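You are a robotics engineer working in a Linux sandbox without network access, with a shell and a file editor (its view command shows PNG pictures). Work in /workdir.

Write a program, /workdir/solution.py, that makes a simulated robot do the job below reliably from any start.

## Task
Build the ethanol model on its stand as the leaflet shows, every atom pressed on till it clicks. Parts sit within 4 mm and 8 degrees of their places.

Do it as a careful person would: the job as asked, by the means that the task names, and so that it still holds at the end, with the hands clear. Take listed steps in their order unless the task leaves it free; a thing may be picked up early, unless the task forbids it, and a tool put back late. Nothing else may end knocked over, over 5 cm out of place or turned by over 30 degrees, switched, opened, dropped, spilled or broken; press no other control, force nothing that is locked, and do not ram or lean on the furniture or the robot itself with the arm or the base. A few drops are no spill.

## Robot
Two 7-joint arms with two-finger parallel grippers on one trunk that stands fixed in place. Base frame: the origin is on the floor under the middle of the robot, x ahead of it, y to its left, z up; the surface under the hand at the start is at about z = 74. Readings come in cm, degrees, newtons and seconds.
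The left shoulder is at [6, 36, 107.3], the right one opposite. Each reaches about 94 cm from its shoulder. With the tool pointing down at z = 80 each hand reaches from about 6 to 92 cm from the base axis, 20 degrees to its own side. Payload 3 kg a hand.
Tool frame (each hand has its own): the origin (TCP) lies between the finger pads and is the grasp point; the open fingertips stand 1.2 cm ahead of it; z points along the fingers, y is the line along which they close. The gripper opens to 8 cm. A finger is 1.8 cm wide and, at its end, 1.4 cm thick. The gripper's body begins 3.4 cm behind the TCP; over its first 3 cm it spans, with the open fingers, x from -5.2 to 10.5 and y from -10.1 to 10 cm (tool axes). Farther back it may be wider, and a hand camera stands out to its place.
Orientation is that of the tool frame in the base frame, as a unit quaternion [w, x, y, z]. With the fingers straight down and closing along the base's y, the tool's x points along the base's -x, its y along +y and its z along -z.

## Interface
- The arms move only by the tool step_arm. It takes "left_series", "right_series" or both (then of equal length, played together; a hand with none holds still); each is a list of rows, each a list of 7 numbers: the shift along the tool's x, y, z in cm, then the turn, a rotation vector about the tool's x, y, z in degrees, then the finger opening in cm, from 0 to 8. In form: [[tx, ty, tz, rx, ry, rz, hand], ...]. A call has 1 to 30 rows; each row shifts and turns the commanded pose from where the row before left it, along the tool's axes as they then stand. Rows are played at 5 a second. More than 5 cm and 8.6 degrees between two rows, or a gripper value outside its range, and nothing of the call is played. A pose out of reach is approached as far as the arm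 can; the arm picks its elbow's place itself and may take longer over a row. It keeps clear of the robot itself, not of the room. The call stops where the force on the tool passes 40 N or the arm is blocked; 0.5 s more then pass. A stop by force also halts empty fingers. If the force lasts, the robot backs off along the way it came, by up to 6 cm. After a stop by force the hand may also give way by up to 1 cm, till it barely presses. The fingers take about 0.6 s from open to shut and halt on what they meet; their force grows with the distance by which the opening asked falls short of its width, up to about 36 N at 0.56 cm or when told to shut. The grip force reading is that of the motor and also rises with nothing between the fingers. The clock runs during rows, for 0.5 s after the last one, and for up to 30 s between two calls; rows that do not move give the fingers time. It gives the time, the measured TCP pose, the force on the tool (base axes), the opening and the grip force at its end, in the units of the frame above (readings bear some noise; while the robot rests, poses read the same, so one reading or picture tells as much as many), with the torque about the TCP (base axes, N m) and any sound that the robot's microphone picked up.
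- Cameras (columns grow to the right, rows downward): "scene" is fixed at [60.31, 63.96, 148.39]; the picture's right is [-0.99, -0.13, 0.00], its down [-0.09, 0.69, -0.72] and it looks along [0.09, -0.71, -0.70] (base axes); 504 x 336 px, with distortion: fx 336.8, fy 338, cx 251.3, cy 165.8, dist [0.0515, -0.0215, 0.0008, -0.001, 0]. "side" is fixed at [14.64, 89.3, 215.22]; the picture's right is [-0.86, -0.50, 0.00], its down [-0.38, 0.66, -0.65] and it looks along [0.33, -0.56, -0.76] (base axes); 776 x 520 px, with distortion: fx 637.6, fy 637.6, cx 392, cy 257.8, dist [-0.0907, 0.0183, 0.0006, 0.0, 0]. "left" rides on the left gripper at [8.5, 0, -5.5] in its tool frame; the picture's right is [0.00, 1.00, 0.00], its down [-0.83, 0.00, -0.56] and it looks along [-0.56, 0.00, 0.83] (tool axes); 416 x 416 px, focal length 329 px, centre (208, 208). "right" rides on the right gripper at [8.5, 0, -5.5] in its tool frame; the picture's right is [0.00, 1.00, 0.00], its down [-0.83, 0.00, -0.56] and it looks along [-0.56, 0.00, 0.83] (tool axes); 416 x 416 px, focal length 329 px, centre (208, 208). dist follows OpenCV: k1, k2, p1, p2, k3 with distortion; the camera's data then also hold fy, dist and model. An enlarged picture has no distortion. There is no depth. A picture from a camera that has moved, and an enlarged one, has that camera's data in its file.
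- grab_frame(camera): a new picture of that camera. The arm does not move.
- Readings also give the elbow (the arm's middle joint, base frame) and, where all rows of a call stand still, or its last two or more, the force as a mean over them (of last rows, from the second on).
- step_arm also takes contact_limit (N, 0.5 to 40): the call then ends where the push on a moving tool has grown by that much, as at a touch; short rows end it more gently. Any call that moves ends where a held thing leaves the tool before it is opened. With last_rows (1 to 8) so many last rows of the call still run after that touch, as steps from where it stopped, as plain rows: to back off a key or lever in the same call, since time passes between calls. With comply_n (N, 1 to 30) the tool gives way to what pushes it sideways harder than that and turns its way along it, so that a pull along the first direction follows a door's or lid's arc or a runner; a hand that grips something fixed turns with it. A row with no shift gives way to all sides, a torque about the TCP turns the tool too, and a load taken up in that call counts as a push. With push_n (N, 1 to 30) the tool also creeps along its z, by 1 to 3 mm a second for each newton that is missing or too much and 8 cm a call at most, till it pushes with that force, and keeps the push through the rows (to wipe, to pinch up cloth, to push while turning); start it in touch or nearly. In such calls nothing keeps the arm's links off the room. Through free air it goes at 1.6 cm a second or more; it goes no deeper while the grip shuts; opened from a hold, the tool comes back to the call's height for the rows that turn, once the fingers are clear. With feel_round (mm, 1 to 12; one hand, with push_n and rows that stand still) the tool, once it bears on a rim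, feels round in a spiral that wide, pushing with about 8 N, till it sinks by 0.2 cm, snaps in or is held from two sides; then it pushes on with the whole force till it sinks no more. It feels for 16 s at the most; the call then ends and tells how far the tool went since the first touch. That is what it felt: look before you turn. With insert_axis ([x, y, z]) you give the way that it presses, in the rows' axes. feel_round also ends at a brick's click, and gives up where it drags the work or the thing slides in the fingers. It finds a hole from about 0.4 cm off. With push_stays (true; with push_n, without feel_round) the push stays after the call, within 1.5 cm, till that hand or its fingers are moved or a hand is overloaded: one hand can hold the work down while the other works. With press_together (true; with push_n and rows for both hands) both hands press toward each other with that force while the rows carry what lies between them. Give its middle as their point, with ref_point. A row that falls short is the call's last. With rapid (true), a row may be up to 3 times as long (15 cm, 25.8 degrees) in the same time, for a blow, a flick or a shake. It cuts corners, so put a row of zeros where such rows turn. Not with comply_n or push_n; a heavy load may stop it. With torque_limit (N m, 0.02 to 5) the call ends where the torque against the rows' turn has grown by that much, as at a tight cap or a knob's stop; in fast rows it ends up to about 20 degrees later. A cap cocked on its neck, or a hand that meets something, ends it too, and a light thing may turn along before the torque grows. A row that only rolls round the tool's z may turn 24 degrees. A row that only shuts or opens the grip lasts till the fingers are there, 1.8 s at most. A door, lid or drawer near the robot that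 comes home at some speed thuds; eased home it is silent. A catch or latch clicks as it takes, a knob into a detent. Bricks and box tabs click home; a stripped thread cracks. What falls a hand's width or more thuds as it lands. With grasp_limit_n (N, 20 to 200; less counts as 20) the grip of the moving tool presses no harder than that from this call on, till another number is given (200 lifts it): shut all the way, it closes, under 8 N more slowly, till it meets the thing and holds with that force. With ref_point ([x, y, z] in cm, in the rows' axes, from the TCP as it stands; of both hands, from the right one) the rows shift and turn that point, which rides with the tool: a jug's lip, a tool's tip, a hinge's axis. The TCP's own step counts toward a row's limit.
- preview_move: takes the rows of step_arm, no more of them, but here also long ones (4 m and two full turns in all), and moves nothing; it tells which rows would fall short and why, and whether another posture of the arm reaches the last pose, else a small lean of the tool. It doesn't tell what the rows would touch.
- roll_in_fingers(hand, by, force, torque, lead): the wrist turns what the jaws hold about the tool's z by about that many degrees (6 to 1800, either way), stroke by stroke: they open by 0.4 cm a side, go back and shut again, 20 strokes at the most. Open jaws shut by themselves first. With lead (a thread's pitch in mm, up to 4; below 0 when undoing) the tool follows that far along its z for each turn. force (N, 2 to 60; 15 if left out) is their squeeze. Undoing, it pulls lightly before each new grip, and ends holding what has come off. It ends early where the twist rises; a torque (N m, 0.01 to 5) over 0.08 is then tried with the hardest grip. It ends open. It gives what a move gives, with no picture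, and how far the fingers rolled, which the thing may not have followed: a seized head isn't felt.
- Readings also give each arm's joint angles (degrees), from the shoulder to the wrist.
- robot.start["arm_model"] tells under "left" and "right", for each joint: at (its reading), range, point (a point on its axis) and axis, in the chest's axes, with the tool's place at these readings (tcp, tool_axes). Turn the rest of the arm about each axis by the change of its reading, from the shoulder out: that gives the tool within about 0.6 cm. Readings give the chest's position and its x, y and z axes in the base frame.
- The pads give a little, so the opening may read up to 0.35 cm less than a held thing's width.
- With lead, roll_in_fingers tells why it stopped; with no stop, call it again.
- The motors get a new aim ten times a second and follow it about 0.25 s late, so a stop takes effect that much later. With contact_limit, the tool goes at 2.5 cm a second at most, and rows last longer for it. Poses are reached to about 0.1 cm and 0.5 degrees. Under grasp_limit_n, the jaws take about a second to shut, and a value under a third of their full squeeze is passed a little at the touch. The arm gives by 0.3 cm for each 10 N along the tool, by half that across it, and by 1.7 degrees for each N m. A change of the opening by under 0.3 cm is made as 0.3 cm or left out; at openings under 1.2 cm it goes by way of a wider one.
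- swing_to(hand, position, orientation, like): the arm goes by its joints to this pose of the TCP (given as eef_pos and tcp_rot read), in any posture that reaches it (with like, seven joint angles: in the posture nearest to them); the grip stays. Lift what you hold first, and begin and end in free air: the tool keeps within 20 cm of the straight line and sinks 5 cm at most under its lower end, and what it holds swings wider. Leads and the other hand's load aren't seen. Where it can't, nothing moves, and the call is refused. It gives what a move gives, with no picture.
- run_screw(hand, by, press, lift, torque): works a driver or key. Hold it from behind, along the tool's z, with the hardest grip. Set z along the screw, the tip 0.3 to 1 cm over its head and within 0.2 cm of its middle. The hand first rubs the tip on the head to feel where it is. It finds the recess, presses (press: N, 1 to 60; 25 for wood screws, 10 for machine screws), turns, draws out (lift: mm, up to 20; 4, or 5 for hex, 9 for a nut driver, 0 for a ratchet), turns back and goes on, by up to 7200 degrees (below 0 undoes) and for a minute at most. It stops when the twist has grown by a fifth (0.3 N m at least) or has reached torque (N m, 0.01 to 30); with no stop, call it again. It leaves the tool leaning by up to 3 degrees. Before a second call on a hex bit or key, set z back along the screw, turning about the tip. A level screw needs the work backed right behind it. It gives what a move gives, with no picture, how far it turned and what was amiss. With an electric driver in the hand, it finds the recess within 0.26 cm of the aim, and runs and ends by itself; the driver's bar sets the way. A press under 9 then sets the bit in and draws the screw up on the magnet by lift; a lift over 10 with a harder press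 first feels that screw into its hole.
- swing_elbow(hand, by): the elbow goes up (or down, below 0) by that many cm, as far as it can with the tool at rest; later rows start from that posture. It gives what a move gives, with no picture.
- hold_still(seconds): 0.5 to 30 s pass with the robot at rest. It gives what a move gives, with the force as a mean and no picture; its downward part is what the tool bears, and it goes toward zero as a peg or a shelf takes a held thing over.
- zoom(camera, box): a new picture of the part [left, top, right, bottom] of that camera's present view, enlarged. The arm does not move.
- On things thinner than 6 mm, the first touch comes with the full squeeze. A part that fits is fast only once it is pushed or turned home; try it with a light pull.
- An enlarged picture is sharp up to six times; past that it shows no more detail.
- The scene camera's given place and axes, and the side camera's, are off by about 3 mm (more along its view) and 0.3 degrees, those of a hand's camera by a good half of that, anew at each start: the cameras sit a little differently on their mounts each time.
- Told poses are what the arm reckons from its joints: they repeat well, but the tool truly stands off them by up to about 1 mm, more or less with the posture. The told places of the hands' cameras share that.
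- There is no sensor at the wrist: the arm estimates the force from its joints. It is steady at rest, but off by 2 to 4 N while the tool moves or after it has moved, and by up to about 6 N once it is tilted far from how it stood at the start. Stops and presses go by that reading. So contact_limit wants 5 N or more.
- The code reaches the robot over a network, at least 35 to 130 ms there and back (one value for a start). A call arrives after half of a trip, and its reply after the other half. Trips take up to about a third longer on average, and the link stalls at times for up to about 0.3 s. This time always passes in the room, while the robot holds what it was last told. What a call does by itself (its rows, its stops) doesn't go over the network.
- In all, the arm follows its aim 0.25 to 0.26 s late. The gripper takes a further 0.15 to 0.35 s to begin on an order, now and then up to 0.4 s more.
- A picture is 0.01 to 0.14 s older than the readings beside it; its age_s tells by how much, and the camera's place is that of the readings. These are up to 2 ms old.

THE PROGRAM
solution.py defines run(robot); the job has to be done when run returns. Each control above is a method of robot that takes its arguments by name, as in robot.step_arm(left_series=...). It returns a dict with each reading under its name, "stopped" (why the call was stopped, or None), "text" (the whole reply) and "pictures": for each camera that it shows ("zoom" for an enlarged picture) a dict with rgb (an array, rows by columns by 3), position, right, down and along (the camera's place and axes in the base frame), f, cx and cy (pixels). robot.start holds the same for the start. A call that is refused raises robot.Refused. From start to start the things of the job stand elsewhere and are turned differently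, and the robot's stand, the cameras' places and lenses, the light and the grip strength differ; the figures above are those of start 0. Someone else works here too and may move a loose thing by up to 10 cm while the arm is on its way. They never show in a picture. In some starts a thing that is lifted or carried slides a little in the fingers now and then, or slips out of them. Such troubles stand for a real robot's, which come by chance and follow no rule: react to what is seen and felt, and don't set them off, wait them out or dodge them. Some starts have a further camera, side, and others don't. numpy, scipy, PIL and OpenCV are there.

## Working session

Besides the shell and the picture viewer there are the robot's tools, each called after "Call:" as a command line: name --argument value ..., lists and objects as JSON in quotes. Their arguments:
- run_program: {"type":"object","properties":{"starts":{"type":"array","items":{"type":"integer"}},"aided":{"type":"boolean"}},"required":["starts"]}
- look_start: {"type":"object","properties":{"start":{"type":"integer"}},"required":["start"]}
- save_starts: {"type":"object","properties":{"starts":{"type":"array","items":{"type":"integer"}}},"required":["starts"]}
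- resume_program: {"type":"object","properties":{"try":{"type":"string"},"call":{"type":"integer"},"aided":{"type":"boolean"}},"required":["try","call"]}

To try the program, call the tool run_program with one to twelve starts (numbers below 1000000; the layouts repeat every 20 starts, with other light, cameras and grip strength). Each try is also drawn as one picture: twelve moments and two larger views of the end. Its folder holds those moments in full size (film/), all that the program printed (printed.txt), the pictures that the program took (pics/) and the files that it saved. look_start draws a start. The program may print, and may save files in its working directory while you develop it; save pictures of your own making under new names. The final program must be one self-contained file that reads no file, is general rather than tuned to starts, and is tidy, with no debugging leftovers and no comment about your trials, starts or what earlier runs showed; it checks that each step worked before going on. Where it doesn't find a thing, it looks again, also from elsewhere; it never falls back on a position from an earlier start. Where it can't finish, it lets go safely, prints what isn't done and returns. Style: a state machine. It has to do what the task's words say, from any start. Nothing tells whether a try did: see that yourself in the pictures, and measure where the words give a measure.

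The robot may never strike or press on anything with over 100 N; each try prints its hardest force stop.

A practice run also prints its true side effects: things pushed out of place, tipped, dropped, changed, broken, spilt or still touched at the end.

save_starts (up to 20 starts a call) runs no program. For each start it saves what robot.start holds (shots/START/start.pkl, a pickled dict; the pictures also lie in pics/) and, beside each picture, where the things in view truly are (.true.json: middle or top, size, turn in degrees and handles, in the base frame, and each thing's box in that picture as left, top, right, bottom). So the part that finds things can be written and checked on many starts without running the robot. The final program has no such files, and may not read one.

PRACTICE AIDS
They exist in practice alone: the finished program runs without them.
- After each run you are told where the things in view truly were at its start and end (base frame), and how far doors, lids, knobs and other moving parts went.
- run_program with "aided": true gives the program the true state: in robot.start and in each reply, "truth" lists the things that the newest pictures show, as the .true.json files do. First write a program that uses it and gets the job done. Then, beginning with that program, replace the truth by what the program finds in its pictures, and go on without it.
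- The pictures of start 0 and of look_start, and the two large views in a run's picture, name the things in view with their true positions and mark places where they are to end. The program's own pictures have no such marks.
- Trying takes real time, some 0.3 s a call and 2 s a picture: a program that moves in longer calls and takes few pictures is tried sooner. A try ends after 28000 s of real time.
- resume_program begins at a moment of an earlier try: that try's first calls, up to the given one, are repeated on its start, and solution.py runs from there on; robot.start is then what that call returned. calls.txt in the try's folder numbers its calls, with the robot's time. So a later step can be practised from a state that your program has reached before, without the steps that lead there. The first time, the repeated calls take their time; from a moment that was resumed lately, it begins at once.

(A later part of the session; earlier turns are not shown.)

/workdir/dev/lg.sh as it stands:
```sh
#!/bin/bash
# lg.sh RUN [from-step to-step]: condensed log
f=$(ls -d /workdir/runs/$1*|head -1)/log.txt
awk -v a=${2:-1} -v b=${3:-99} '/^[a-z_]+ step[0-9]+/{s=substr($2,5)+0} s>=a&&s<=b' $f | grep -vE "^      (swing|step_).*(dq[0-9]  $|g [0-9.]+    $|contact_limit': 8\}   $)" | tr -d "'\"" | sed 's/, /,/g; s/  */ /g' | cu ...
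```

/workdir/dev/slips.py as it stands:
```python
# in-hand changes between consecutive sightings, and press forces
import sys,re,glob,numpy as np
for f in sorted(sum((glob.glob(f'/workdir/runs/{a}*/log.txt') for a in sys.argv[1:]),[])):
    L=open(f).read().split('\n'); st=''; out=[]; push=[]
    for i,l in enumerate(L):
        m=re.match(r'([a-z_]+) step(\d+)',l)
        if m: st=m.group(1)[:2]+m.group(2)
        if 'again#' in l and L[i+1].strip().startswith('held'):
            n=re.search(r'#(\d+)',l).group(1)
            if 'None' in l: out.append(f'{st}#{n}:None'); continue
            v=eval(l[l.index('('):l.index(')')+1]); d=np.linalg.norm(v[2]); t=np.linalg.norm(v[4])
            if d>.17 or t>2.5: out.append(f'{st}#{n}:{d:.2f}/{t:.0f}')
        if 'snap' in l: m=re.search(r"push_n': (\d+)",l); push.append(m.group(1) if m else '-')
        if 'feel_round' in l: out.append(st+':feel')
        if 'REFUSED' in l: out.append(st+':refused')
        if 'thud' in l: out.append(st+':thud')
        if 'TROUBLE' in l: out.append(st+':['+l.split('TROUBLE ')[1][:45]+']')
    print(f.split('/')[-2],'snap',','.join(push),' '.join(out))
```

```bash
cd /workdir; cat src/f_world.py src/g_survey.py
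```

```text
# ---------------------------------------------------------------- what the arms must keep clear of

# The stand is screwed to the table, so the furniture is given as boxes in the stand's frame.
TABLE = np.array([(-24.8, -45, -99), (47.2, 45, TABLE_TOP - FOOT_TOP)])
ROOM = np.array([
    [(-999, -999, -999), (999, 999, TABLE_TOP - FOOT_TOP)],  # table top and the robot's mount
    [(-999, -999, -999), (999, -48, 999)],                   # right wall
    [(48, -999, -999), (999, 999, 999)],                     # far wall
    [(-27, 48, -999), (999, 999, 15)],                       # bench
    [(-27, 50, -999), (999, 999, 21)],                       # things on the bench
    [(14, 48, -999), (999, 999, 999)],                       # balance and shelf
])
HAND_BALLS = np.array([(0, -6, -8, 6.5), (0, 6, -8, 6.5), (7.5, 0, -6.5, 4.5), (0, -4.5, -1, 3), (0, 4.5, -1, 3)])


def leaflet_box(frame):
    """The easel as a slab behind its sloping face, with a margin."""
    face = frame @ pose(axes_from((13.4, 0, 26.5), X))
    return Box(face, np.array([-1.0, -22.0, -1.0]), np.array([12.0, 22.0, 30.7]))


class World:
    """What is known of the room, and how far hands and arms stay from it."""

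    def __init__(self, rig):
        self.rig = rig
        self.stand, self.leaflet = None, None
        self.boards, self.built, self.loose = [], [], []

    def solids(self):
        if self.stand is None:
            return [Box(pose(place=FOOT_TOP * Z), *ROOM[0])]
        solids = [Box(self.stand, low, high) for low, high in ROOM] + self.boards
        solids.append(Part(FOOT, shifted(self.stand, (TABLE_TOP - FOOT_TOP) * Z)))
        return solids + ([] if self.leaflet is None else [leaflet_box(self.leaflet)])

    def parts(self):
        return self.built + self.loose + ([] if self.stand is None else [Part(POST, self.stand)])

    def balls(self, hand, skip):
        """The small things and the other arm as spheres. `skip` is a part or a hand to leave out."""
        other = HANDS[1 - HANDS.index(hand)]
        arm, tool = self.rig.arms[other], self.rig.tool(other)
        robot = [[(*(arm.points[0] - down * Z), 9.0) for down in (0, 12, 24)]]
        if skip != other:
            robot += [arm.balls(self.rig.joints(other)), np.c_[carry(tool, HAND_BALLS[:, :3]), HAND_BALLS[:, 3]]]
        parts = [part.balls() for part in self.parts() if part is not skip]
        return np.concatenate([np.concatenate(robot) + (0, 0, 0, 3)] + parts)

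    def gap(self, points):
        return np.min([solid.distance(points) for solid in self.solids()], 0)

    def ball_gap(self, balls, others):
        """How far sets of spheres (n, k, 4) stay from the solids and from other spheres."""
        apart = np.linalg.norm(balls[:, :, None, :3] - others[:, :3], axis=-1) - others[:, 3]
        return (np.minimum(apart.min(-1), self.gap(balls[..., :3])) - balls[..., 3]).min(1)

    def arm_gap(self, hand, q, skip=None):
        return self.ball_gap(self.rig.arms[hand].balls(q), self.balls(hand, skip))

    def hand_gap(self, hand, tools, opening, skip=None, finger_weight=1.0):
        """How far the gripper stays from everything but one part, at many tool poses."""
        points, on_finger = gripper_points(opening)
        gaps = self.gap(carry(tools, points))
        gap = np.where(on_finger, finger_weight * gaps, gaps).min(1)
        shoulder = self.rig.arms[hand].points[0]
        balls = np.r_[self.balls(hand, skip), [(*(shoulder - down * Z), 10.0) for down in (0, 12, 24)]]
        local = carry(inverse(tools), balls[:, :3])
        which, ball = np.nonzero((np.linalg.norm(local + 6 * Z, axis=-1) < 17 + balls[:, 3]) & (gap > -3)[:, None])
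        boxes = gripper_boxes(opening)
        gaps = box_distance(local[which, ball][:, None], boxes[:, 0], boxes[:, 1]) - balls[ball, 3:]
        gaps[:, :4] *= finger_weight
        np.minimum.at(gap, which, gaps.min(1))
        return gap

    def body_gap(self, hand, q, held):
        """How far arm, gripper and what it holds (a part in the tool frame) stay from everything."""
        tools = self.rig.arms[hand].tool(q)
        gap = np.minimum(self.arm_gap(hand, q), self.hand_gap(hand, tools, self.rig.width(hand)))
        if held is not None:
            balls = held.balls()
            balls = np.dstack([carry(tools, balls[:, :3]), np.tile(balls[:, 3], (len(q), 1))])
            gap = np.minimum(gap, self.ball_gap(balls, self.balls(hand, None)))
        return gap


# ---------------------------------------------------------------- finding things in overview pictures

CELL = 0.25   # of the maps onto which pictures are laid
APART = 0.25  # how far pictures from different hand poses disagree on a place


class Map:
    """A picture laid onto a level plane round a place, its colours as multiples of the table top's."""

    def __init__(self, view, middle, z):
        steps = np.arange(-48, 48, CELL)
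        self.points = (grid(steps, steps, [0.0]) + (middle[0], middle[1], z)).reshape(len(steps), -1, 3)
        pixels = view.project(self.points)
        self.seen = view.inside(pixels)
        colours = np.maximum(sample(view.smooth(0.8), pixels), 1.0)
        near = self.seen & (np.abs(self.points - middle)[..., :2].max(-1) < 24)
        colours /= np.median(colours[near] if near.any() else colours[0], 0)
        bare = self.seen & (colours.max(-1) < 1.12 * colours.min(-1)) & (np.abs(np.log(colours[..., 1])) < 0.4)
        weight = np.where(bare, 1.0, 0.001).astype(np.float32)[..., None]
        local = cv2.GaussianBlur(np.dstack([np.where(bare[..., None], colours, 1) * weight, weight]), (0, 0), 4 / CELL)
        red, green, blue = np.moveaxis(colours * local[..., 3:] / local[..., :3], -1, 0)
        self.blue = self.seen & (blue > 1.3 * red)
        self.red = self.seen & (red > 2.2 * green)
        self.wood = self.seen & (red > 1.6 * blue) & (green > 1.15 * blue) & (green > 0.4) & ~self.red
        self.black = self.seen & (np.maximum(red, np.maximum(green, blue)) < 0.6) & ~self.blue & (red < 1.5 * blue)
        self.white = self.seen & (np.minimum(red, np.minimum(green, blue)) > 1.1)

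    def share(self, mask, radius):
        """How much of the disc round each cell the mask fills."""
        size = 2 * round(radius / CELL) + 1
        disc = cv2.getStructuringElement(cv2.MORPH_ELLIPSE, (size, size)).astype(np.float32)
        return cv2.filter2D(mask.astype(np.float32), -1, disc / disc.sum())

    def spots(self, mask, radius, least=0.5):
        """The places and scores of round patches of about this radius."""
        score = self.share(mask, 0.8 * radius) - np.maximum(self.share(mask, 2 * radius) - 0.3, 0)
        score = cv2.GaussianBlur(score, (0, 0), 0.2 * radius / CELL)
        peaks = (score > least) & (score == cv2.dilate(score, np.ones((7, 7))))
        return list(zip(self.points[peaks], score[peaks]))


def levelled(frame, z):
    return pose(turn(Z, azimuth_of(frame[:3, 0])), (frame[0, 3], frame[1, 3], z))


def find_stand(views):
    """The stand's pose, from its blue foot and the label on it, or None."""
    maps = [Map(view, np.array([55.0, -10.0, 0.0]), FOOT_TOP) for view in views]
    spots = [spot for each in maps for spot in each.spots(each.blue, FOOT.stick)]
    for place, _ in sorted(spots, key=lambda spot: -spot[1]):
        guesses = pose(place=place) @ level_poses(steps_to(1.5, 0.3), steps_to(1.5, 0.3), np.arange(0, 360, 6))
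        fit = fit_part(LABEL, best_guess(LABEL, guesses, views, (RIM,), 0.2), views, 0.4, freedom=(0.5, 2.0), apart=0.2)
        if fit.share(RIM) > 0.6:
            return levelled(fit.frame, FOOT_TOP)
    return None


def find_leaflet(views, stand):
    """The pose of the leaflet's lower edge, or None."""
    guesses = levelled(stand, TABLE_TOP) @ level_poses(17 + steps_to(21, 1.5), steps_to(30, 1.5), steps_to(42, 3))
    frame = best_guess(LEAFLET, guesses, views, (RIM,), 0.7)
    frame = best_guess(LEAFLET, frame @ level_poses(steps_to(3, 0.5), steps_to(3, 0.5), steps_to(9, 1)), views, (RIM,), 0.25)
    fit = fit_part(LEAFLET, frame, views, 0.6, freedom=(1.0, 1.0), apart=0.3)
    return levelled(fit.frame, TABLE_TOP) if fit.share(RIM) > 0.45 else None


def on_table(points, stand, margin=0.5):
    return Box(stand, *TABLE).distance(points * (1, 1, 0) + 60 * Z) < -margin


def find_boards(views, stand):
    maps = [Map(view, place_of(stand), BOARD_TOP) for view in views]
    points = maps[0].points
    wood = np.any([each.wood for each in maps], 0) & on_table(points, stand)
    wood = cv2.morphologyEx(wood.astype(np.uint8), cv2.MORPH_OPEN, np.ones((5, 5), np.uint8))
    count, labels = cv2.connectedComponents(wood)
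    boards = []
    for patch in (points[labels == label] for label in range(1, count)):
        if len(patch) * CELL ** 2 > 30:
            middle, size, yaw = cv2.minAreaRect(patch[:, :2].astype(np.float32))
            half = np.r_[np.array(size) / 2 + 0.2, 0]
            boards.append(Box(pose(turn(Z, yaw), (*middle, BOARD_TOP)), -half - 2 * Z, half))
    return boards


def find_spots(views, stand):
    """The kinds and places of round patches that may be atoms; the two carbons look alike here."""
    found = []
    label = carry(stand, np.mean(LABEL.lines, (0, 1))[None])[0]
    for colour, kind, z in (("red", OXYGEN, 77.0), ("black", PEGGED, 77.0), ("white", HYDROGEN, 76.4)):
        maps = [Map(view, place_of(stand), z) for view in views]
        spots = [spot for each in maps for spot in each.spots(getattr(each, colour), kind.radius)]
        for place, _ in sorted(spots, key=lambda spot: -spot[1]):
            if on_table(place, stand, 2.5) and not (kind is HYDROGEN and np.linalg.norm(place - label) < 3.5):
                found.append((kind, place))
    return found


def over_table(kind, frame, view):
    """Draws an atom nearer along the line of sight where it would else lie under the table top."""
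    sight = place_of(frame) - view.eye
    return shifted(frame, sight / sight[2] * max(TABLE_TOP + kind.radius - frame[2, 3], 0))


def find_atom(kind, place, views):
    """The atom that enlarged pictures show near a place, or None. Its holes are not looked for."""
    ball = find_ball(Part(kind, pose(axes_from(-Z), place)), views, 2.2, APART)
    if not ball.shows_ball():
        singly = (find_atom(kind, place, [view]) for view in views if len(views) > 1)
        return next(filter(None, singly), None)
    pegs = direction(*grid(np.arange(0, 360, 2), np.arange(-24, 37, 4)).T)
    frame = best_guess(kind, pose(axes_from(pegs, Z), place_of(ball.frame)), views, (PEG,), 0.08, ball.offsets)
    fit = fit_part(kind, frame, views, 0.25, (BALL, PEG), (1.0, 5.0), APART, ball.offsets)
    pegged = fit.share(PEG) > 0.6 and fit.seen[PEG] >= 20
    if not pegged and kind is not PEGGED:
        return None
    middle = place_of(over_table(kind, fit.frame, views[-1]))
    return Part(kind, pose(axes_from(fit.frame[:3, 2], Z), middle)) if pegged else Part(PLAIN, pose(axes_from(-Z), middle))


def find_holes(part, views):
    """Turns a part so that its holes lie where the pictures show them.

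    Returns the best pose, and the directions of the holes that are still in doubt (none once it is sure).
    """
    kind, ball = part.kind, find_ball(part, views, 1.2, APART)
    if kind.stick:
        frame = twisted(kind, ball.frame, grid(steps_to(14, 1), steps_to(14, 1), [0.0]), views, PEG, ball.offsets)
        ball = fit_part(kind, frame, views, 0.15, (BALL, PEG), (1.0, 3.0), APART, ball.offsets)
        rots = rot_of(ball.frame) @ turn(Z, np.arange(0, 360, 1.5))
    elif ball.frame[2, 3] > BOARD_TOP + kind.radius + 0.45:  # so high, it sits upright on the pin of its board
        rots = axes_from(-Z) @ turn(Z, np.arange(0, 120, 1.5))
    else:
        axes = np.concatenate([direction(np.arange(0, 360, 4 / max(np.sin(np.radians(tilt)), 0.01)), tilt - 90)
                               for tilt in range(0, 181, 4)])
        rots = (axes_from(axes)[:, None] @ turn(Z, np.arange(0, 120, 4))).reshape(-1, 3, 3)
    scores = hole_support(kind, rots, place_of(ball.frame) + ball.offsets, views)
    fit = fit_part(kind, pose(rots[scores.argmax()], place_of(ball.frame)), views, 0.12, freedom=(1.0, 2.0),
                   apart=APART, offsets=ball.offsets)
    rivals = rots[scores > scores.max() - 4]
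    twists = [np.linalg.norm(turn_vector(rot_of(fit.frame).T @ rivals @ turn(Z, spin)), axis=1) for spin in kind.spins]
    frame = over_table(kind, fit.frame, views[-1])
    if np.min(twists, 0).max() < 20 and scores.max() > 5:
        return frame, np.zeros((0, 3))
    return frame, (rivals @ np.array([hole.axis for hole in kind.holes]).T).swapaxes(1, 2).reshape(-1, 3)
```

```bash
cd /workdir; cat src/h_plan.py; cat dev/hook.py; cat mk.sh; cat dev/ld.py
```

```text
# ---------------------------------------------------------------- planning

AHEAD = 0.35       # a held ball's middle lies this far ahead of the TCP
STAND_OFF = 5.5    # straight moves to and from lying parts are this long,
RUN_IN = 3.2       # the one to a hole this long,
WAY_OUT = 3.8      # and the one away from a part that was let go this long
PLAY = 1.1         # the open fingers leave this much room round a ball
LAY_COST = 6.0     # of laying a part down to grip it anew
ROLLS = 36


def opening_for(kind):
    return 2 * kind.radius + PLAY


def gap_cost(gap):
    return np.where(gap > 0.3, 1.0 / np.maximum(gap, 0.3), np.inf)


def aimed(eyes, point, up=Z):
    """Tool poses that put the camera at the eyes, looking at a point, with the fingers toward `up`."""
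    along = unit(point - eyes)
    return pose(axes_from(along, np.cross(up, along)), eyes) @ inverse(CAMERA)


def all_holds(kind):
    """Poses of a part in the tool frame, by pitch, slant and roll, and whether the gripper leaves room for them."""
    pitch, slant, roll = grid(np.arange(-170, 181, 10), steps_to(40, 10), np.arange(ROLLS) * 360 / ROLLS).T
    holds = pose(turn(Y, pitch) @ turn(X, slant) @ turn(Z, roll), AHEAD * Z)
    if not kind.stick:
        return holds, np.ones(len(holds), bool)
    peg, boxes = kind.balls()[1:], gripper_boxes(2 * kind.radius)
    gaps = box_distance(carry(holds, peg[:, :3])[:, :, None], boxes[:, 0], boxes[:, 1]) - peg[:, 3:]
    return holds, (gaps.min((1, 2)) > 0.1) & (np.abs(pitch) <= 110)


def hold_cost(kind, holds):
    """How ill a hold suits pressing the part on: the camera must see its peg and one ring."""
    peg = holds[:, :3, 2]
    pitch = np.degrees(np.arctan2(peg[:, 0], peg[:, 2]))
    cost = np.where((pitch > 5) & (pitch < 115) & (np.abs(peg[:, 1]) < 0.6), 4 * peg[:, 1] ** 2, np.inf)
    rings = np.array([hole.axis for hole in kind.holes if hole.shade > 0])
    if len(rings):
        eyes = place_of(inverse(holds) @ CAMERA)
        facing = np.sum(unit(eyes[:, None] - kind.mouth * rings) * rings, -1).max(1)
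        cost = cost + np.where(facing > 0.45, np.interp(facing, (0.45, 0.58, 0.75), (5, 0.5, 0)), np.inf)
    return cost


def rest_costs(kind, holds):
    """For every rest (rows) and hold (columns): the cost of the gripper's nearness to a bare table."""
    points, on_finger = gripper_points(opening_for(kind))
    points = carry(inverse(holds), points).astype(np.float32)
    weights = np.where(on_finger, 3, 1).astype(np.float32)
    return np.array([gap_cost(((points @ up + kind.radius) * weights).min(1))
                     for up in kind.rests()[:, 2].astype(np.float32)])


@dataclass
class Visit:
    """A pose for the tool, the posture in which the arm stands off from it, and their cost."""
    hand: str
    tool: np.ndarray
    posture: np.ndarray
    cost: float


class Planner:
    def __init__(self, rig, world):
        self.rig, self.world = rig, world
        self.random = np.random.default_rng(0)

    def rate(self, hand, tools, ways, opening, skip=None):
        """Costs of tool poses that are reached and left by straight ways (shifts), and postures to start in."""
        arm, world = self.rig.arms[hand], self.world
        costs, postures = np.full(len(tools), np.inf), np.zeros((len(tools), 7))
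        ways = [np.broadcast_to(way, (len(tools), 3)) for way in ways]
        live, gap = np.arange(len(tools)), np.full(len(tools), np.inf)
        for shift in [0 * place_of(tools)] + [share * way for way in ways for share in (0.3, 0.65, 1)]:
            if len(live):
                gap[live] = np.minimum(gap[live], world.hand_gap(hand, shifted(tools, shift)[live], opening, skip, 3))
                live = live[gap[live] > 0.3]
        if not len(live):
            return costs, postures
        seeds = arm.seeds(tools[live])
        which = np.repeat(live, seeds.shape[1])
        q, ok = arm.solve(tools[which], seeds.reshape(-1, 7))
        if not ok.any():
            return costs, postures
        which, q = which[ok], q[ok]
        cost, room, start = arm.awkwardness(q), world.arm_gap(hand, q, skip), q
        for way in ways[::-1]:
            start, ok = arm.solve(shifted(tools[which], way[which]), q, 10, relax=False)
            cost = np.where(ok & (np.abs(start - q).max(1) < 25), np.maximum(cost, arm.awkwardness(start)), np.inf)
            room = np.minimum(room, world.arm_gap(hand, start, skip))
        cost = cost + gap_cost(gap[which]) + 2 * gap_cost(room - 0.5)
        order = np.argsort(-cost)
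        costs[which[order]], postures[which[order]] = cost[order], start[order]
        return costs, postures

    def best(self, hand, tools, rating, extra=0.0):
        costs, postures = rating
        i = (costs + extra).argmin()
        return Visit(hand, tools[i], postures[i], (costs + extra)[i])

    def rate_picks(self, hand, kind, tools, skip, up=Z):
        return self.rate(hand, tools, [-STAND_OFF * tools[:, :3, 2], STAND_OFF * up], opening_for(kind), skip)

    def rate_presses(self, hand, kind, tools, goal):
        ways = [-RUN_IN * goal[:3, 2], -WAY_OUT * tools[:, :3, 2]]
        return self.rate(hand, tools, ways, opening_for(kind), next((p for p in self.world.loose if p.in_hole), None))

    def press(self, hand, held, goal):
        """The best way to bring a held part to its goal."""
        kind = held.kind
        tools = goal @ pose(turn(Z, np.array(kind.spins, float))) @ inverse(held.frame)
        return self.best(hand, tools, self.rate_presses(hand, kind, tools, goal), hold_cost(kind, held.frame[None]))

    def lay(self, hand, held, prospects):
        """The best way to lay a held part on a free spot of the table, ready for its next grip."""
        kind, world = held.kind, self.world
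        spots = carry(world.stand, grid(np.arange(-14, 23, 4), np.arange(-34, 35, 4), [TABLE_TOP - FOOT_TOP + kind.radius]))
        balls = np.concatenate([part.balls() for part in world.parts()])
        others = np.linalg.norm((spots[:, None] - balls[:, :3])[..., :2], axis=-1) - balls[:, 3]
        room = np.min([solid.distance(spots - kind.radius * Z) for solid in world.solids()[1:]] + [others.min(1)], 0)
        detour = np.linalg.norm(spots - place_of(self.rig.tool(hand)), axis=1) / 10
        free = np.argsort(self.random.uniform(0, 2, len(spots)) + detour - np.minimum(room, 10))[:24]
        spot, yaw = grid(free, np.arange(0, 360, 30)).T
        worth = rest_costs(kind, held.frame[None])[:, 0] + prospects.of_rests
        visits = []
        for rest in np.argsort(worth)[:3]:
            frames = pose(turn(Z, yaw) @ kind.rests()[rest], spots[spot])
            next_hand, next_hold = prospects.next_grip(rest)
            later = self.rate_picks(next_hand, kind, frames @ inverse(next_hold), hand)[0]
            tools = frames @ inverse(held.frame)
            rating = self.rate(hand, tools, [STAND_OFF * Z, -WAY_OUT * tools[:, :3, 2]], opening_for(kind))
            extra = min(worth[rest], 99) + np.minimum(later, 20) + 3 * gap_cost(room[spot] - kind.tip) + detour[spot]
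            visits.append(self.best(hand, tools, rating, extra))
        return min(visits, key=lambda visit: visit.cost)

    def vantage(self, part, holes, views):
        """The best pose for looking at those of a part's possible holes that no view has faced yet."""
        middle = place_of(part.frame)
        unseen = holes[np.all([holes @ unit(view.eye - middle) < 0.55 for view in views], 0)]
        holes = unseen if len(unseen) else holes
        bearings = direction(*grid(np.arange(0, 360, 20), [18, 30, 45, 65]).T)
        worth = np.mean(np.clip(bearings @ holes.T, 0.3, 0.8) - 0.3, 1)
        covers = [other for other in self.world.parts() if other is not part] + self.world.solids()
        sights = middle + bearings[:, None] * np.arange(3, 24)[:, None]
        worth[np.min([cover.distance(sights).min(1) for cover in covers], 0) < part.kind.radius] = 0
        if not worth.max() > 0:
            raise Trouble(f"the {part.kind.name}'s holes cannot be looked at")
        good = np.nonzero(worth > 0.4 * worth.max())[0]
        tools = aimed(middle + 25 * bearings[good], middle)[:, None] @ CAMERA @ pose(turn(Z, np.arange(0, 360, 45)))
        tools = (tools @ inverse(CAMERA)).reshape(-1, 4, 4)
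        extra = np.repeat(10 * (1 - worth[good] / worth.max()), 8)
        visits = [self.best(hand, tools, self.rate(hand, tools, [], 8.0), extra) for hand in HANDS]
        return min(visits, key=lambda visit: visit.cost)

    def clearance(self, hand, start, end, held, ends):
        """The least room on the joints' straight way between two postures, where the route's ends do not force less."""
        q = np.linspace(start, end, 2 + int(np.abs(end - start).max() / 2))
        places, gaps = place_of(self.rig.arms[hand].tool(q)), self.world.body_gap(hand, q, held)
        forced = np.min([gap - 0.4 + 0.2 * np.linalg.norm(places - place, axis=1) for place, gap in ends], 0)
        return np.min(gaps, where=gaps <= forced, initial=np.inf)

    def waypoints(self, hand, start, goal, spread):
        """Postures above the straight way, scattered by `spread` (cm, and degrees of each joint)."""
        arm = self.rig.arms[hand]
        shares, lifts = grid([0, 0.5, 1] if spread else [0, 1], [4, 8, 13, 18, 24], range(3 if spread else 1)).T[:2]
        q = start + np.clip(self.random.normal(shares, spread / 30), 0, 1)[:, None] * (goal - start)
        tools = shifted(arm.tool(q), self.random.normal(np.outer(lifts, (-0.2, 0, 1)), spread))
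        q = arm.solve(tools, self.random.normal(q, spread), 8, relax=False)[0]
        return q[arm.awkwardness(q) < 5]

    def route(self, hand, goal, held):
        """Postures that lead the arm to the goal posture clear of everything."""
        nodes, known = np.array([self.rig.joints(hand), goal]), {}
        ends = list(zip(place_of(self.rig.arms[hand].tool(nodes)), self.world.body_gap(hand, nodes, held)))
        for spread, room in ((0, 3.0), (4, 3.0), (8, 3.0), (3, 2.0), (12, 2.0), (6, 1.2), (16, 1.2)):
            q = self.waypoints(hand, *nodes[:2], spread)
            nodes = np.r_[nodes, q[self.world.body_gap(hand, q, held) > room]]
            lengths = 15 + np.linalg.norm((nodes[:, None] - nodes) * (2, 2, 1.5, 1.5, 0.8, 0.8, 0.6), axis=-1)
            for edge, clearance in known.items():
                lengths[edge] *= clearance > room
            for _ in range(300):
                before = dijkstra(lengths, indices=0, return_predecessors=True)[1]
                if before[1] < 0:
                    break
                path = [1]
                while path[0] != 0:
                    path.insert(0, before[path[0]])
                for a, b in zip(path, path[1:]):
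                    if (a, b) not in known:
                        known[a, b] = known[b, a] = self.clearance(hand, nodes[a], nodes[b], held, ends)
                    if known[a, b] <= room:
                        lengths[a, b] = lengths[b, a] = 0
                        break
                else:
                    return list(nodes[path[1:]])
        raise Trouble(f"no free way was found for the {hand} arm")


class Prospects:
    """For one step: what it costs to finish it from each hold and from each way of lying on the table."""

    def __init__(self, planner, kind, goal):
        self.planner, self.kind = planner, kind
        self.holds, self.possible = all_holds(kind)
        suits = np.where(self.possible, hold_cost(kind, self.holds), np.inf)
        live = np.isfinite(suits)
        self.of_pressing = {}
        for hand in HANDS:
            costs = suits.copy()
            costs[live] += planner.rate_presses(hand, kind, goal @ inverse(self.holds[live]), goal)[0]
            alike = costs.reshape(-1, len(kind.spins), ROLLS // len(kind.spins))
            self.of_pressing[hand] = np.broadcast_to(alike.min(1, keepdims=True), alike.shape).ravel()
        self.near_table = np.where(self.possible, rest_costs(kind, self.holds), np.inf)
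        self.of_holds = np.minimum(*self.of_pressing.values())
        for _ in range(3):
            self.of_rests = (self.near_table + self.of_holds).min(1)
            self.of_laying = LAY_COST + (self.near_table + self.of_rests[:, None]).min(0)
            self.of_holds = np.minimum(self.of_holds, self.of_laying)

    def next_grip(self, rest):
        i = (self.near_table[rest] + self.of_holds).argmin()
        return min(HANDS[::-1], key=lambda hand: self.of_pressing[hand][i]), self.holds[i]

    def pick(self, part, shunned):
        """The best grip on a lying part. Tool poses near the shunned ones are avoided."""
        visits = []
        for hand in HANDS:
            later = np.minimum(self.of_pressing[hand], self.of_laying)
            tools = part.frame @ inverse(self.holds)
            live = np.isfinite(later) & (tools[:, 2, 2] < -0.5)
            if live.any():
                tools, later = tools[live], later[live]
                for tool in shunned:
                    later = later + 3 * (np.abs(tools - tool).max((1, 2)) < 0.4)
                rating = self.planner.rate_picks(hand, self.kind, tools, part, part.way_up())
                visits.append(self.planner.best(hand, tools, rating, later))
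        return min(visits, key=lambda visit: visit.cost, default=Visit(None, None, None, np.inf))

# ======== development logging
import pickle,time,traceback
LOG=open('log.txt','w'); CNT=[0]; JOB=[None]
def L(*a): print(*a,file=LOG,flush=True)
def extra(r): return [l[:160] for l in r['text'].split('\n') if not l.startswith(('left','right','chest','clock'))]
def dH(h):
    p=h[:3,2]; return f'pos{rr(h[:3,3])} pitch{np.degrees(np.arctan2(p[0],p[2])):.1f} slant{np.degrees(np.arcsin(p[1])):.1f} roll{azimuth_of((axes_from(p,X).T@h[:3,0])):.1f}'
_call=Rig.call
def call(s,control,**a):
    h=a.get('hand') or ('left' if 'left_series' in a else 'right'); t0=s.tool(h)
    try: r=_call(s,control,**a)
    except Refusal: L('      REFUSED',control,rr(s.joints(h),0),rr(a.get('like',0),0)); raise
    o={k:v for k,v in a.items() if k in('push_n','feel_round','contact_limit')}
    d='' if control!='swing_to' else f' dq{np.abs(s.joints(h)-a["like"]).max():.0f}'
    if 'push_n' in a: d='turn'+str(rr(turn_vector(rot_of(s.tool(h))@rot_of(t0).T),1))
    L(f'      {control[:5]} {h[0]} t{r["clock"]:.0f}',rr(r[h+'_eef_pos']),'F',rr(s.force(h),0),'w',r[h+'_width'],'g',round(r[h+'_finger_force']),o or '',d,r['stopped'] or '',[e for e in extra(r) if e.strip()] or '')
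    return r
Rig.call=call
def snap(tag,kind,views,fit,args):
    CNT[0]+=1
    offs=fit.offsets if fit is not None else [np.zeros(3)]*len(views)
    fr=fit.frame if fit is not None else args[0]
    cv2.imwrite(f'f{CNT[0]:03d}_{tag}.jpg',np.hstack([cv2.resize(draw(v,[Part(kind,shifted(fr,o))]),(416,416)) for v,o in zip(views,offs)]))
    st=[{**v.__dict__,'rgb':v.rgb.astype(np.uint8),'covers':[(c.kind.name,c.frame) if isinstance(c,Part) else (c.frame,c.low,c.high) for c in v.covers]} for v in views]
    pickle.dump((kind.name,st,args),open(f'f{CNT[0]:03d}_{tag}.pkl','wb'))
    return CNT[0]
def sh(f): return '' if f is None else f'{f.matched.astype(int).tolist()}/{f.seen.astype(int).tolist()}'
_again=find_again
def find_again(part,views,*a,**k):
    f=_again(part,views,*a,**k); n=snap('again',part.kind,views,f,(part.frame,a,k))
    L(f'    again#{n}',part.kind.name[:3],None if f is None else (rr(place_of(f.frame)),'d',rr(place_of(f.frame)-place_of(part.frame)),'turn',rr(turn_vector(rot_of(part.frame).T@rot_of(f.frame)),1)),sh(f)); return f
_atom=find_atom
def find_atom(kind,place,views):
    p=_atom(kind,place,views); f=p and LAST[0][3]; n=snap('atom',p.kind if p else kind,views,f,(pose(place=place),))
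    L(f'    atom#{n}',kind.name[:3],rr(place,1),p and (p.kind.name[:3],rr(place_of(p.frame),1),rr(azimuth_of(p.frame[:3,2]),0),rr(np.degrees(np.arcsin(p.frame[2,2])),0)),sh(f)); return p
_holes=find_holes
def find_holes(part,views):
    fr,d=_holes(part,views); f=LAST[0][3]; n=snap('holes',part.kind,views,f,(part.frame,))
    L(f'    holes#{n}',part.kind.name[:3],'x',rr(fr[:3,0]),'z',rr(fr[:3,2]),'doubt',len(d),sh(f)); return fr,d
_fit=fit_part; LAST=[None]
def fit_part(kind,frame,views,*a,**k):
    f=_fit(kind,frame,views,*a,**k); LAST[0]=(kind,frame,views,f); return f
_mb=Job.measure_base
def measure_base(s):
    try: _mb(s)
    finally:
        kind,fr,views,f=LAST[0]; n=snap('base',kind,views,f,(fr,))
        L(f'    base#{n}',rr(place_of(f.frame)),'d',rr(place_of(f.frame)-place_of(fr)),'turn',rr(turn_vector(rot_of(f.frame)@rot_of(fr).T),1),sh(f))
Job.measure_base=measure_base
_mh=Job.sight_held
def sight_held(s): r=_mh(s); L('    held',dH(s.held.frame)); return r
Job.sight_held=sight_held
def dump(s):
    CNT[0]+=1; W=s.world; P=lambda p:p and (p.kind.name,p.frame)
    pickle.dump(dict(stand=W.stand,leaflet=W.leaflet,boards=[(b.frame,b.low,b.high) for b in W.boards],built=[P(p) for p in W.built],loose=[P(p) for p in W.loose],held=P(s.held),part=P(s.part),base=P(s.base),hand=s.hand,
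      reading={k:v for k,v in s.rig.reading.items() if k!='pictures'},start={k:v for k,v in s.rig.robot.start.items() if k!='pictures'},visit=s.visit and s.visit.__dict__),open(f'f{CNT[0]:03d}_state.pkl','wb')); L('   state#',CNT[0])
def wrap(name):
    f=getattr(Job,name)
    def g(s):
        L(f'{name} step{len(s.world.built)+1} t{s.rig.reading["clock"]:.0f} real{time.time()-T0:.0f}')
        try: r=f(s)
        except Trouble as e: L('  TROUBLE',e); dump(s); raise
        if name=='choose': L('    plan',s.hand,rr(s.visit.cost,1),dH(inverse(s.visit.tool)@s.part.frame),rr(s.visit.posture,0))
        if name in('bring','lay_down'): L('    visit',rr(s.visit.cost,1),rr(s.visit.posture,0))
        if name=='begin': L('    cam',{h:rr(v) for h,v in s.rig.camera_error.items()},rr(place_of(s.world.stand)),rr(azimuth_of(s.world.stand[:3,0])))
        if name=='align': L('    seat',rr(place_of(s.seat())),'in',rr(s.goal()[:3,2]))
        if name=='release' and STOP and len(s.world.built)>=STOP: return None
        return r
    setattr(Job,name,g)
for n_ in 'begin survey choose fetch bring lay_down align press release finish recover give_up'.split(): wrap(n_)
T0=time.time()
def run(robot):
    try: Job(robot).run()
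    except Exception: L(traceback.format_exc()); print(traceback.format_exc()[-600:])
    print('real',round(time.time()-T0))

#!/bin/bash
# mk.sh final | mk.sh [STOP after n atoms]
cd /workdir
if [ "$1" = final ]; then cat src/[a-z]_*.py > solution.py; else (cat src/[a-z]_*.py dev/dbg.py dev/hook.py; echo "STOP=${1:-0}") > solution.py; fi
python3 -m py_compile solution.py && wc -l solution.py
import sys,glob,pickle
exec(''.join(open(f).read() for f in sorted(glob.glob('/workdir/src/[a-z]_*.py'))))
exec(open('/workdir/dev/dbg.py').read())
KINDS={k.name:k for k in (HYDROGEN,OXYGEN,PEGGED,PLAIN,POST,FOOT,LABEL)}
def ld(path):
    name,st,args=pickle.load(open(glob.glob(path)[0],'rb')); views=[]
    for d in st:
        v=View.__new__(View); v.__dict__.update(d); v.rgb=v.rgb.astype(np.float32)
        v.covers=[Part(KINDS[c[0]],c[1]) if isinstance(c[0],str) else Box(*c) for c in d['covers']]; views.append(v)
    return KINDS[name],views,args
def mont(ims,out,n=4,size=416):
    ims=[cv2.resize(i,(size,size)) for i in ims]
    while len(ims)%n: ims.append(0*ims[0])
    cv2.imwrite(out,np.vstack([np.hstack(ims[i:i+n]) for i in range(0,len(ims),n)]))
def bright(v): return (255*(v.rgb[:,:,::-1]/255)**0.55).astype(np.uint8)
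class Fake:
    class Refused(Exception): pass
    def __init__(s,start): s.start=start; s.r=dict(start); s.swings=0
    def swing_to(s,hand,position,orientation,like):
        s.swings+=1; s.r=dict(s.r); s.r[hand+'_eef_pos']=position; s.r[hand+'_tcp_rot']=orientation; s.r[hand+'_joint angles']=like; s.r['stopped']=None; return s.r
    def step_arm(s,**k):
        for h in HANDS:
            if h+'_series' in k: s.r[h+'_width']=k[h+'_series'][-1][6]
        return s.r
def state(path):
    d=pickle.load(open(glob.glob(path)[0],'rb')); R=Fake(d['start']); J=Job(R); W=J.world; P=lambda p:p and Part(KINDS[p[0]],p[1])
    R.r=J.rig.reading=d['reading']; W.stand,W.leaflet=d['stand'],d['leaflet']; W.boards=[Box(*b) for b in d['boards']]
    W.built=[P(p) for p in d['built']]; W.loose=[P(p) for p in d['loose']]; J.held,J.part,J.base,J.hand=P(d['held']),P(d['part']),P(d['base']),d['hand']
    J.visit=d['visit'] and Visit(**d['visit']); return J
```

```bash
cd /workdir; W=170 dev/lg.sh 020_start35 6 6 | head -70; ls runs/020_start35 | tail -40 | tr '\n' ' '
```

```text
survey step6 t290 real526
 swing r t292 [39.93,-17.43,110.6] F [-1.0,-0.0,-3.0] w 5.35 g 0 dq3 [head pan,tilt: [-1.7,54.1]]
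 swing r t294 [30.48,-27.79,120.6] F [-1.0,2.0,-1.0] w 5.35 g 0 dq0 [head pan,tilt: [-1.7,54.1]]
 step_ r t295 [30.47,-27.78,120.6] F [0.0,1.0,-1.0] w 7.99 g 0 [head pan,tilt: [-1.7,54.1]]
 swing l t298 [29.06,23.97,121.62] F [-2.0,-1.0,-1.0] w 7.95 g 0 dq1 [head pan,tilt: [-1.7,54.1]]
choose step6 t298 real540
 holes#49 oxy x [0.23,0.97,0.05] z [0.97,-0.23,0.01] doubt 0 [162,129,20]/[178,132,20]
 swing l t302 [33.29,37.86,147.84] F [0.0,-2.0,-2.0] w 7.95 g 0 dq0 [head pan,tilt: [-1.7,54.1]]
 swing r t305 [33.19,-39.93,147.88] F [-0.0,1.0,-2.0] w 7.99 g 0 dq1 [head pan,tilt: [-1.7,54.1]]
 plan left 10.9 pos[0.0,0.0,0.35] pitch-80.0 slant40.0 roll25.3 [62.0,56.0,2.0,73.0,2.0,35.0,8.0]
fetch step6 t305 real568
 step_ l t310 [33.33,37.87,147.79] F [1.0,-0.0,-2.0] w 5.15 g 0 [head pan,tilt: [-1.7,54.1]]
 swing l t312 [62.4,2.61,125.25] F [0.0,-2.0,-2.0] w 5.15 g 0 dq6 [head pan,tilt: [-1.7,54.1]]
 swing l t315 [42.03,-35.33,82.79] F [0.0,-2.0,-2.0] w 5.15 g 0 dq2 [head pan,tilt: [-1.7,54.1]]
 again#50 oxy ([42.4,-36.89,76.92],d,[-0.03,-0.1,-0.14],turn,[0.0,0.2,-1.1]) [110,52,30]/[120,56,30]
 step_ l t318 [42.26,-36.35,78.49] F [1.0,-1.0,-3.0] w 5.15 g 0 {contact_limit: 8} [head pan,tilt: [-1.7,54.1]]
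 again#51 oxy ([42.29,-36.76,77.09],d,[-0.11,0.13,0.17],turn,[0.9,-0.2,-0.6]) [195,72,47]/[240,80,60]
 step_ l t320 [42.31,-36.58,77.41] F [0.0,-1.0,-2.0] w 5.15 g 0 {contact_limit: 8} [head pan,tilt: [-1.7,54.1]]
 step_ l t322 [42.3,-36.58,77.41] F [0.0,-1.0,-2.0] w 3.93 g 28 [head pan,tilt: [-1.7,54.1]]
 step_ l t325 [42.24,-36.57,82.86] F [-0.0,-2.0,-2.0] w 3.93 g 28 [head pan,tilt: [-1.7,54.1]]
 again#52 oxy ([42.38,-36.83,82.44],d,[0.08,-0.13,-0.09],turn,[-0.4,0.6,-0.2]) [90,7,30]/[91,7,30]
 held pos[-0.18,-0.01,0.48] pitch-79.5 slant40.7 roll23.8
bring step6 t325 real594
 visit inf [0.0,0.0,0.0,0.0,0.0,0.0,0.0]
lay_down step6 t325 real594
 swing l t330 [54.08,-21.82,82.03] F [-2.0,-1.0,-2.0] w 3.93 g 28 dq3 [head pan,tilt: [-1.7,54.1]]
 again#53 oxy ([54.09,-21.83,81.52],d,[-0.02,0.04,-0.0],turn,[-0.2,0.1,0.1]) [85,7,30]/[91,7,30]
 held pos[-0.15,-0.03,0.49] pitch-79.8 slant40.8 roll23.7
 step_ l t333 [54.12,-21.77,77.22] F [0.0,0.0,-2.0] w 3.93 g 28 {contact_limit: 8} [head pan,tilt: [-1.7,54.1]]
 step_ l t336 [54.18,-21.75,76.5] F [-1.0,0.0,-2.0] w 3.93 g 28 {contact_limit: 5} [head pan,tilt: [-1.7,54.1]]
 step_ l t337 [54.13,-21.73,76.48] F [-1.0,0.0,-2.0] w 5.15 g 0 [head pan,tilt: [-1.7,54.1]]
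 step_ l t339 [53.54,-22.75,80.22] F [-1.0,0.0,-2.0] w 5.15 g 0 [head pan,tilt: [-1.7,54.1]]
 visit 10.4 [55.0,60.0,-3.0,61.0,-15.0,66.0,-44.0]
survey step6 t339 real622
 swing l t340 [54.95,-8.92,105.41] F [-2.0,-1.0,-1.0] w 5.15 g 0 dq2 [head pan,tilt: [-1.7,54.1]]
 swing l t342 [44.89,9.28,120.33] F [-0.0,-0.0,-2.0] w 5.15 g 0 dq0 [head pan,tilt: [-1.7,54.1]]
 swing l t344 [29.01,23.92,121.59] F [-1.0,0.0,-3.0] w 5.15 g 0 dq0 [head pan,tilt: [-1.7,54.1]]
 step_ l t345 [29.02,23.93,121.59] F [-1.0,1.0,-3.0] w 7.99 g 0 [head pan,tilt: [-1.7,54.1]]
 swing r t347 [30.46,-27.83,120.56] F [1.0,-1.0,1.0] w 7.99 g 0 dq0 [head pan,tilt: [-1.7,54.1]]
 atom#54 oxy [53.2,-22.3,77.0] (oxy,[53.8,-22.2,76.0],-87.0,32.0) [100,54,0]/[106,63,0]
choose step6 t347 real636
 holes#55 oxy x [-0.96,-0.2,-0.22] z [0.05,-0.84,0.54] doubt 175 [98,48,0]/[106,63,0]
 swing l t352 [33.34,37.9,147.77] F [-0.0,-1.0,-3.0] w 7.99 g 0 dq0 [head pan,tilt: [-1.7,54.1]]
 swing r t354 [33.2,-39.91,147.83] F [1.0,2.0,-1.0] w 7.99 g 0 dq0 [head pan,tilt: [-1.7,54.1]]
 swing r t357 [56.96,-30.12,123.53] F [-2.0,-1.0,1.0] w 7.99 g 0 dq5 [head pan,tilt: [-1.7,54.1]]
 swing r t360 [56.59,-10.28,90.27] F [-0.0,-0.0,2.0] w 7.99 g 0 dq2 [head pan,tilt: [-1.7,54.1]]
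 swing r t360 [57.42,-10.21,86.27] F [-2.0,0.0,1.0] w 7.99 g 0 dq2 [head pan,tilt: [-1.7,54.1]]
 holes#56 oxy x [-0.96,-0.19,-0.19] z [0.06,-0.85,0.53] doubt 120 [221,58,0]/[227,131,0]
 swing r t362 [56.71,-10.26,90.3] F [-2.0,1.0,1.0] w 7.99 g 0 dq0 [head pan,tilt: [-1.7,54.1]]
 swing r t365 [56.96,-30.32,123.66] F [-2.0,0.0,-2.0] w 7.99 g 0 dq5 [head pan,tilt: [-1.7,54.1]]
 swing r t368 [33.17,-39.89,147.84] F [-0.0,1.0,-0.0] w 7.99 g 0 dq1 [head pan,tilt: [-1.7,54.1]]
 swing l t370 [57.12,8.68,119.16] F [-2.0,-0.0,-3.0] w 7.99 g 0 dq7 [head pan,tilt: [-1.7,54.1]]
 swing l t373 [37.38,-22.3,97.58] F [0.0,-1.0,-3.0] w 7.99 g 0 dq1 [head pan,tilt: [-1.7,54.1]]
 swing l t374 [39.95,-22.3,84.6] F [2.0,0.0,-2.0] w 7.99 g 0 dq2 [head pan,tilt: [-1.7,54.1]]
 holes#57 oxy x [-0.45,-0.51,-0.74] z [0.03,-0.83,0.55] doubt 82 [313,84,0]/[333,197,0]
 swing l t377 [37.33,-22.31,97.6] F [0.0,-2.0,-4.0] w 7.99 g 0 dq1 [head pan,tilt: [-1.7,54.1]]
 swing l t379 [57.18,9.14,119.69] F [-1.0,-0.0,-2.0] w 7.99 g 0 dq3 [head pan,tilt: [-1.7,54.1]]
 swing l t382 [33.3,37.86,147.76] F [0.0,-0.0,-2.0] w 7.99 g 0 dq0 [head pan,tilt: [-1.7,54.1]]
 swing r t384 [58.53,-32.85,123.53] F [-2.0,0.0,1.0] w 7.99 g 0 dq3 [head pan,tilt: [-1.7,54.1]]
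 swing r t387 [61.55,-19.27,89.85] F [-0.0,-1.0,2.0] w 7.99 g 0 dq2 [head pan,tilt: [-1.7,54.1]]
 holes#58 oxy x [0.85,-0.23,-0.47] z [0.06,-0.85,0.53] doubt 72 [412,81,0]/[441,260,0]
 swing r t392 [58.61,-33.24,123.49] F [-1.0,-0.0,-0.0] w 7.99 g 0 dq5 [head pan,tilt: [-1.7,54.1]]
 swing r t395 [33.17,-39.87,147.82] F [-0.0,0.0,-0.0] w 7.99 g 0 dq0 [head pan,tilt: [-1.7,54.1]]
 swing r t398 [58.61,-33.12,123.53] F [-0.0,0.0,0.0] w 7.99 g 0 dq3 [head pan,tilt: [-1.7,54.1]]
 swing r t401 [61.45,-19.37,89.87] F [-1.0,1.0,0.0] w 7.99 g 0 dq2 [head pan,tilt: [-1.7,54.1]]
 holes#59 oxy x [0.85,-0.23,-0.47] z [0.06,-0.85,0.53] doubt 66 [505,90,0]/[548,323,0]
 swing r t406 [58.56,-33.3,123.5] F [1.0,2.0,-2.0] w 7.99 g 0 dq5 [head pan,tilt: [-1.7,54.1]]
 swing r t409 [33.17,-39.95,147.83] F [1.0,1.0,-1.0] w 7.99 g 0 dq0 [head pan,tilt: [-1.7,54.1]]
 TROUBLE the oxygens holes cannot be looked at
 state# 60
f152_atom.jpg f152_atom.pkl f153_atom.jpg f153_atom.pkl f154_holes.jpg f154_holes.pkl f155_holes.jpg f155_holes.pkl f156_holes.jpg f156_holes.pkl f157_holes.jpg f157_holes.pkl f158_holes.jpg f158_holes.pkl f159_state.pkl f160_atom.jpg f160_atom.pkl f161_atom.jpg f161_atom.pkl f162_atom.jpg f162_atom.pkl f163_atom.jpg f163_atom.pkl f164_holes.jpg f164_holes.pkl f165_holes.jpg f165_holes.pkl f166_holes.jpg f166_holes.pkl f167_holes.jpg f167_holes.pkl f168_holes.jpg f168_holes.pkl f169_state.pkl film film.png log.txt pics printed.txt solution.py 
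```

```bash
cd /workdir; python3 dev/slips.py 020 | cut -c1-220
```

```text
020_start21 snap 20,20,14,20,20,20,20,20,20 fe3#25:0.03/4 pr3:feel fe7#65:0.04/6
020_start22 snap 20,20,20,14,20,20,20,20,14 fe1#16:0.20/1 fe3#31:0.19/1 fe4#37:0.20/1 fe6#51:0.23/3 la6:refused fe7#67:0.19/3 fe8#73:0.21/3 fe9#79:0.30/1 br9#80:0.19/4 pr9:feel pr9#86:0.10/13
020_start24 snap 25,20,14,20,20,20,20,20,20 br3#26:0.15/5 pr3:feel fe5#42:0.20/2 fe6#49:0.08/5 fe8#68:0.06/3 br9#75:0.09/3 pr9:feel pr9#81:0.06/34 al9:[the atom cannot be pressed on as it now sits ] fe9#87:0.11/3 br9#88:
020_start25 snap 25,14,20,20,20,25,20,20,20 fe2#22:0.19/3 fe6#54:0.19/1 br6#55:0.18/1
020_start27 snap 20,14,14,20,20,25,20,20,14 fe2#19:0.09/5 pr2:feel fe3#28:0.26/3 br4#35:0.05/3 la5#42:0.13/4 fe6#54:0.26/2 la6#55:0.06/9 fe7#70:0.07/3 fe9#85:0.09/3 br9#86:0.14/3
020_start29 snap 14,20,14,14,20,14,20,14,14 fe2#19:0.15/3 br4#32:0.12/3 br5#40:0.15/4 la6#47:0.11/4 br6#53:0.18/2 fe8#64:0.12/3 fe9#70:0.14/3 br9#71:0.19/2
020_start30 snap 25,20,20,20,20,20,20,20,14 fe5:[the pegged carbon is no longer where it was] fe7#66:0.09/3
020_start31 snap 25,20,20,20,20,20,20,20,20 la6#52:0.11/6
020_start32 snap 20,20,14,20,20,20,14,14,20 fe2#19:0.17/3 fe3#25:0.17/1 br4#32:0.18/2 fe5#38:0.18/0 la6#46:0.08/3 fe9#69:0.29/4 br9#70:0.19/2
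020_start33 snap 20,20,14,20,20,20,20,20,20 fe2#19:0.19/1 br2#20:0.13/3 pr3:feel fe6#54:0.21/1 br7#61:0.21/3 fe9#72:0.15/4 br9#73:0.25/6 al9#74:0.15/3
020_start35 snap 20,20,14,20,20 pr3:feel fe6#52:0.18/1 ch6:[the oxygen's holes cannot be looked at] ch6:[the oxygen's holes cannot be looked at] ch6:[the oxygen's holes cannot be looked at] ch6:[the oxygen's holes cannot
020_start36 snap 20,20,14,20,20,25,14,20,20 fe3#28:0.05/5 fe6#49:0.11/28 br6#56:0.18/1 br9#74:0.09/5 pr9:feel pr9#80:0.11/20 al9#81:0.06/26 al9:[the atom cannot be pressed on as it now sits ] la9#84:0.08/13 fe9#88:0.14/5
```

```bash
cd /workdir; python3 dev/sh.py 020_start35/49 020_start35/53 020_start35/54 020_start35/55 020_start35/57; tail -5 runs/020_start35/printed.txt | cut -c1-600; cat dev/sh.py
```

```text
020_start35/53 True [([86, 0, 0], [91, 0, 0], [0.0, 0.0, 0.0]), ([85, 2, 30], [91, 3, 30], [6.0, 0.0, -2.0]), ([85, 7, 30], [91, 7, 30], [-0.0, 0.0, 0.0])]
Step 6: the oxygen's holes cannot be looked at.
Step 6: the oxygen's holes cannot be looked at.
Step 6: the oxygen's holes cannot be looked at.
Not done: oxygen, hydrogen, hydrogen, hydrogen not pressed on.
real 1696
# sh.py RUN/N ... : montage of refits
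exec(open('/workdir/dev/ld.py').read())
ims=[]
for f in sys.argv[1:]:
    run,n=f.split('/'); path=glob.glob(f'/workdir/runs/{run}/f{int(n):03d}_*.pkl')[0]
    if 'again' not in path:
        im=cv2.imread(path[:-3]+'jpg'); ims+=[im[:,i:i+416] for i in range(0,im.shape[1],416)]; continue
    kind,views,(frame,a,k)=ld(path)
    _f=fit_part; last=[]
    def fit_part(*a,_f=_f,**k): r=_f(*a,**k); last.append(r); return r
    r=find_again(Part(kind,frame),views,*a,**k); fit_part=_f
    print(f,r is not None,[(x.matched.astype(int).tolist(),x.seen.astype(int).tolist(),rr(turn_vector(rot_of(frame).T@rot_of(x.frame)),0)) for x in last])
    v=views[-1]; v.rgb=255*(v.rgb/255)**.7; ims.append(draw(v,[Part(kind,(r or last[-1]).frame)]))
mont(ims,'/tmp/m.png',min(4,len(ims)),380)
```

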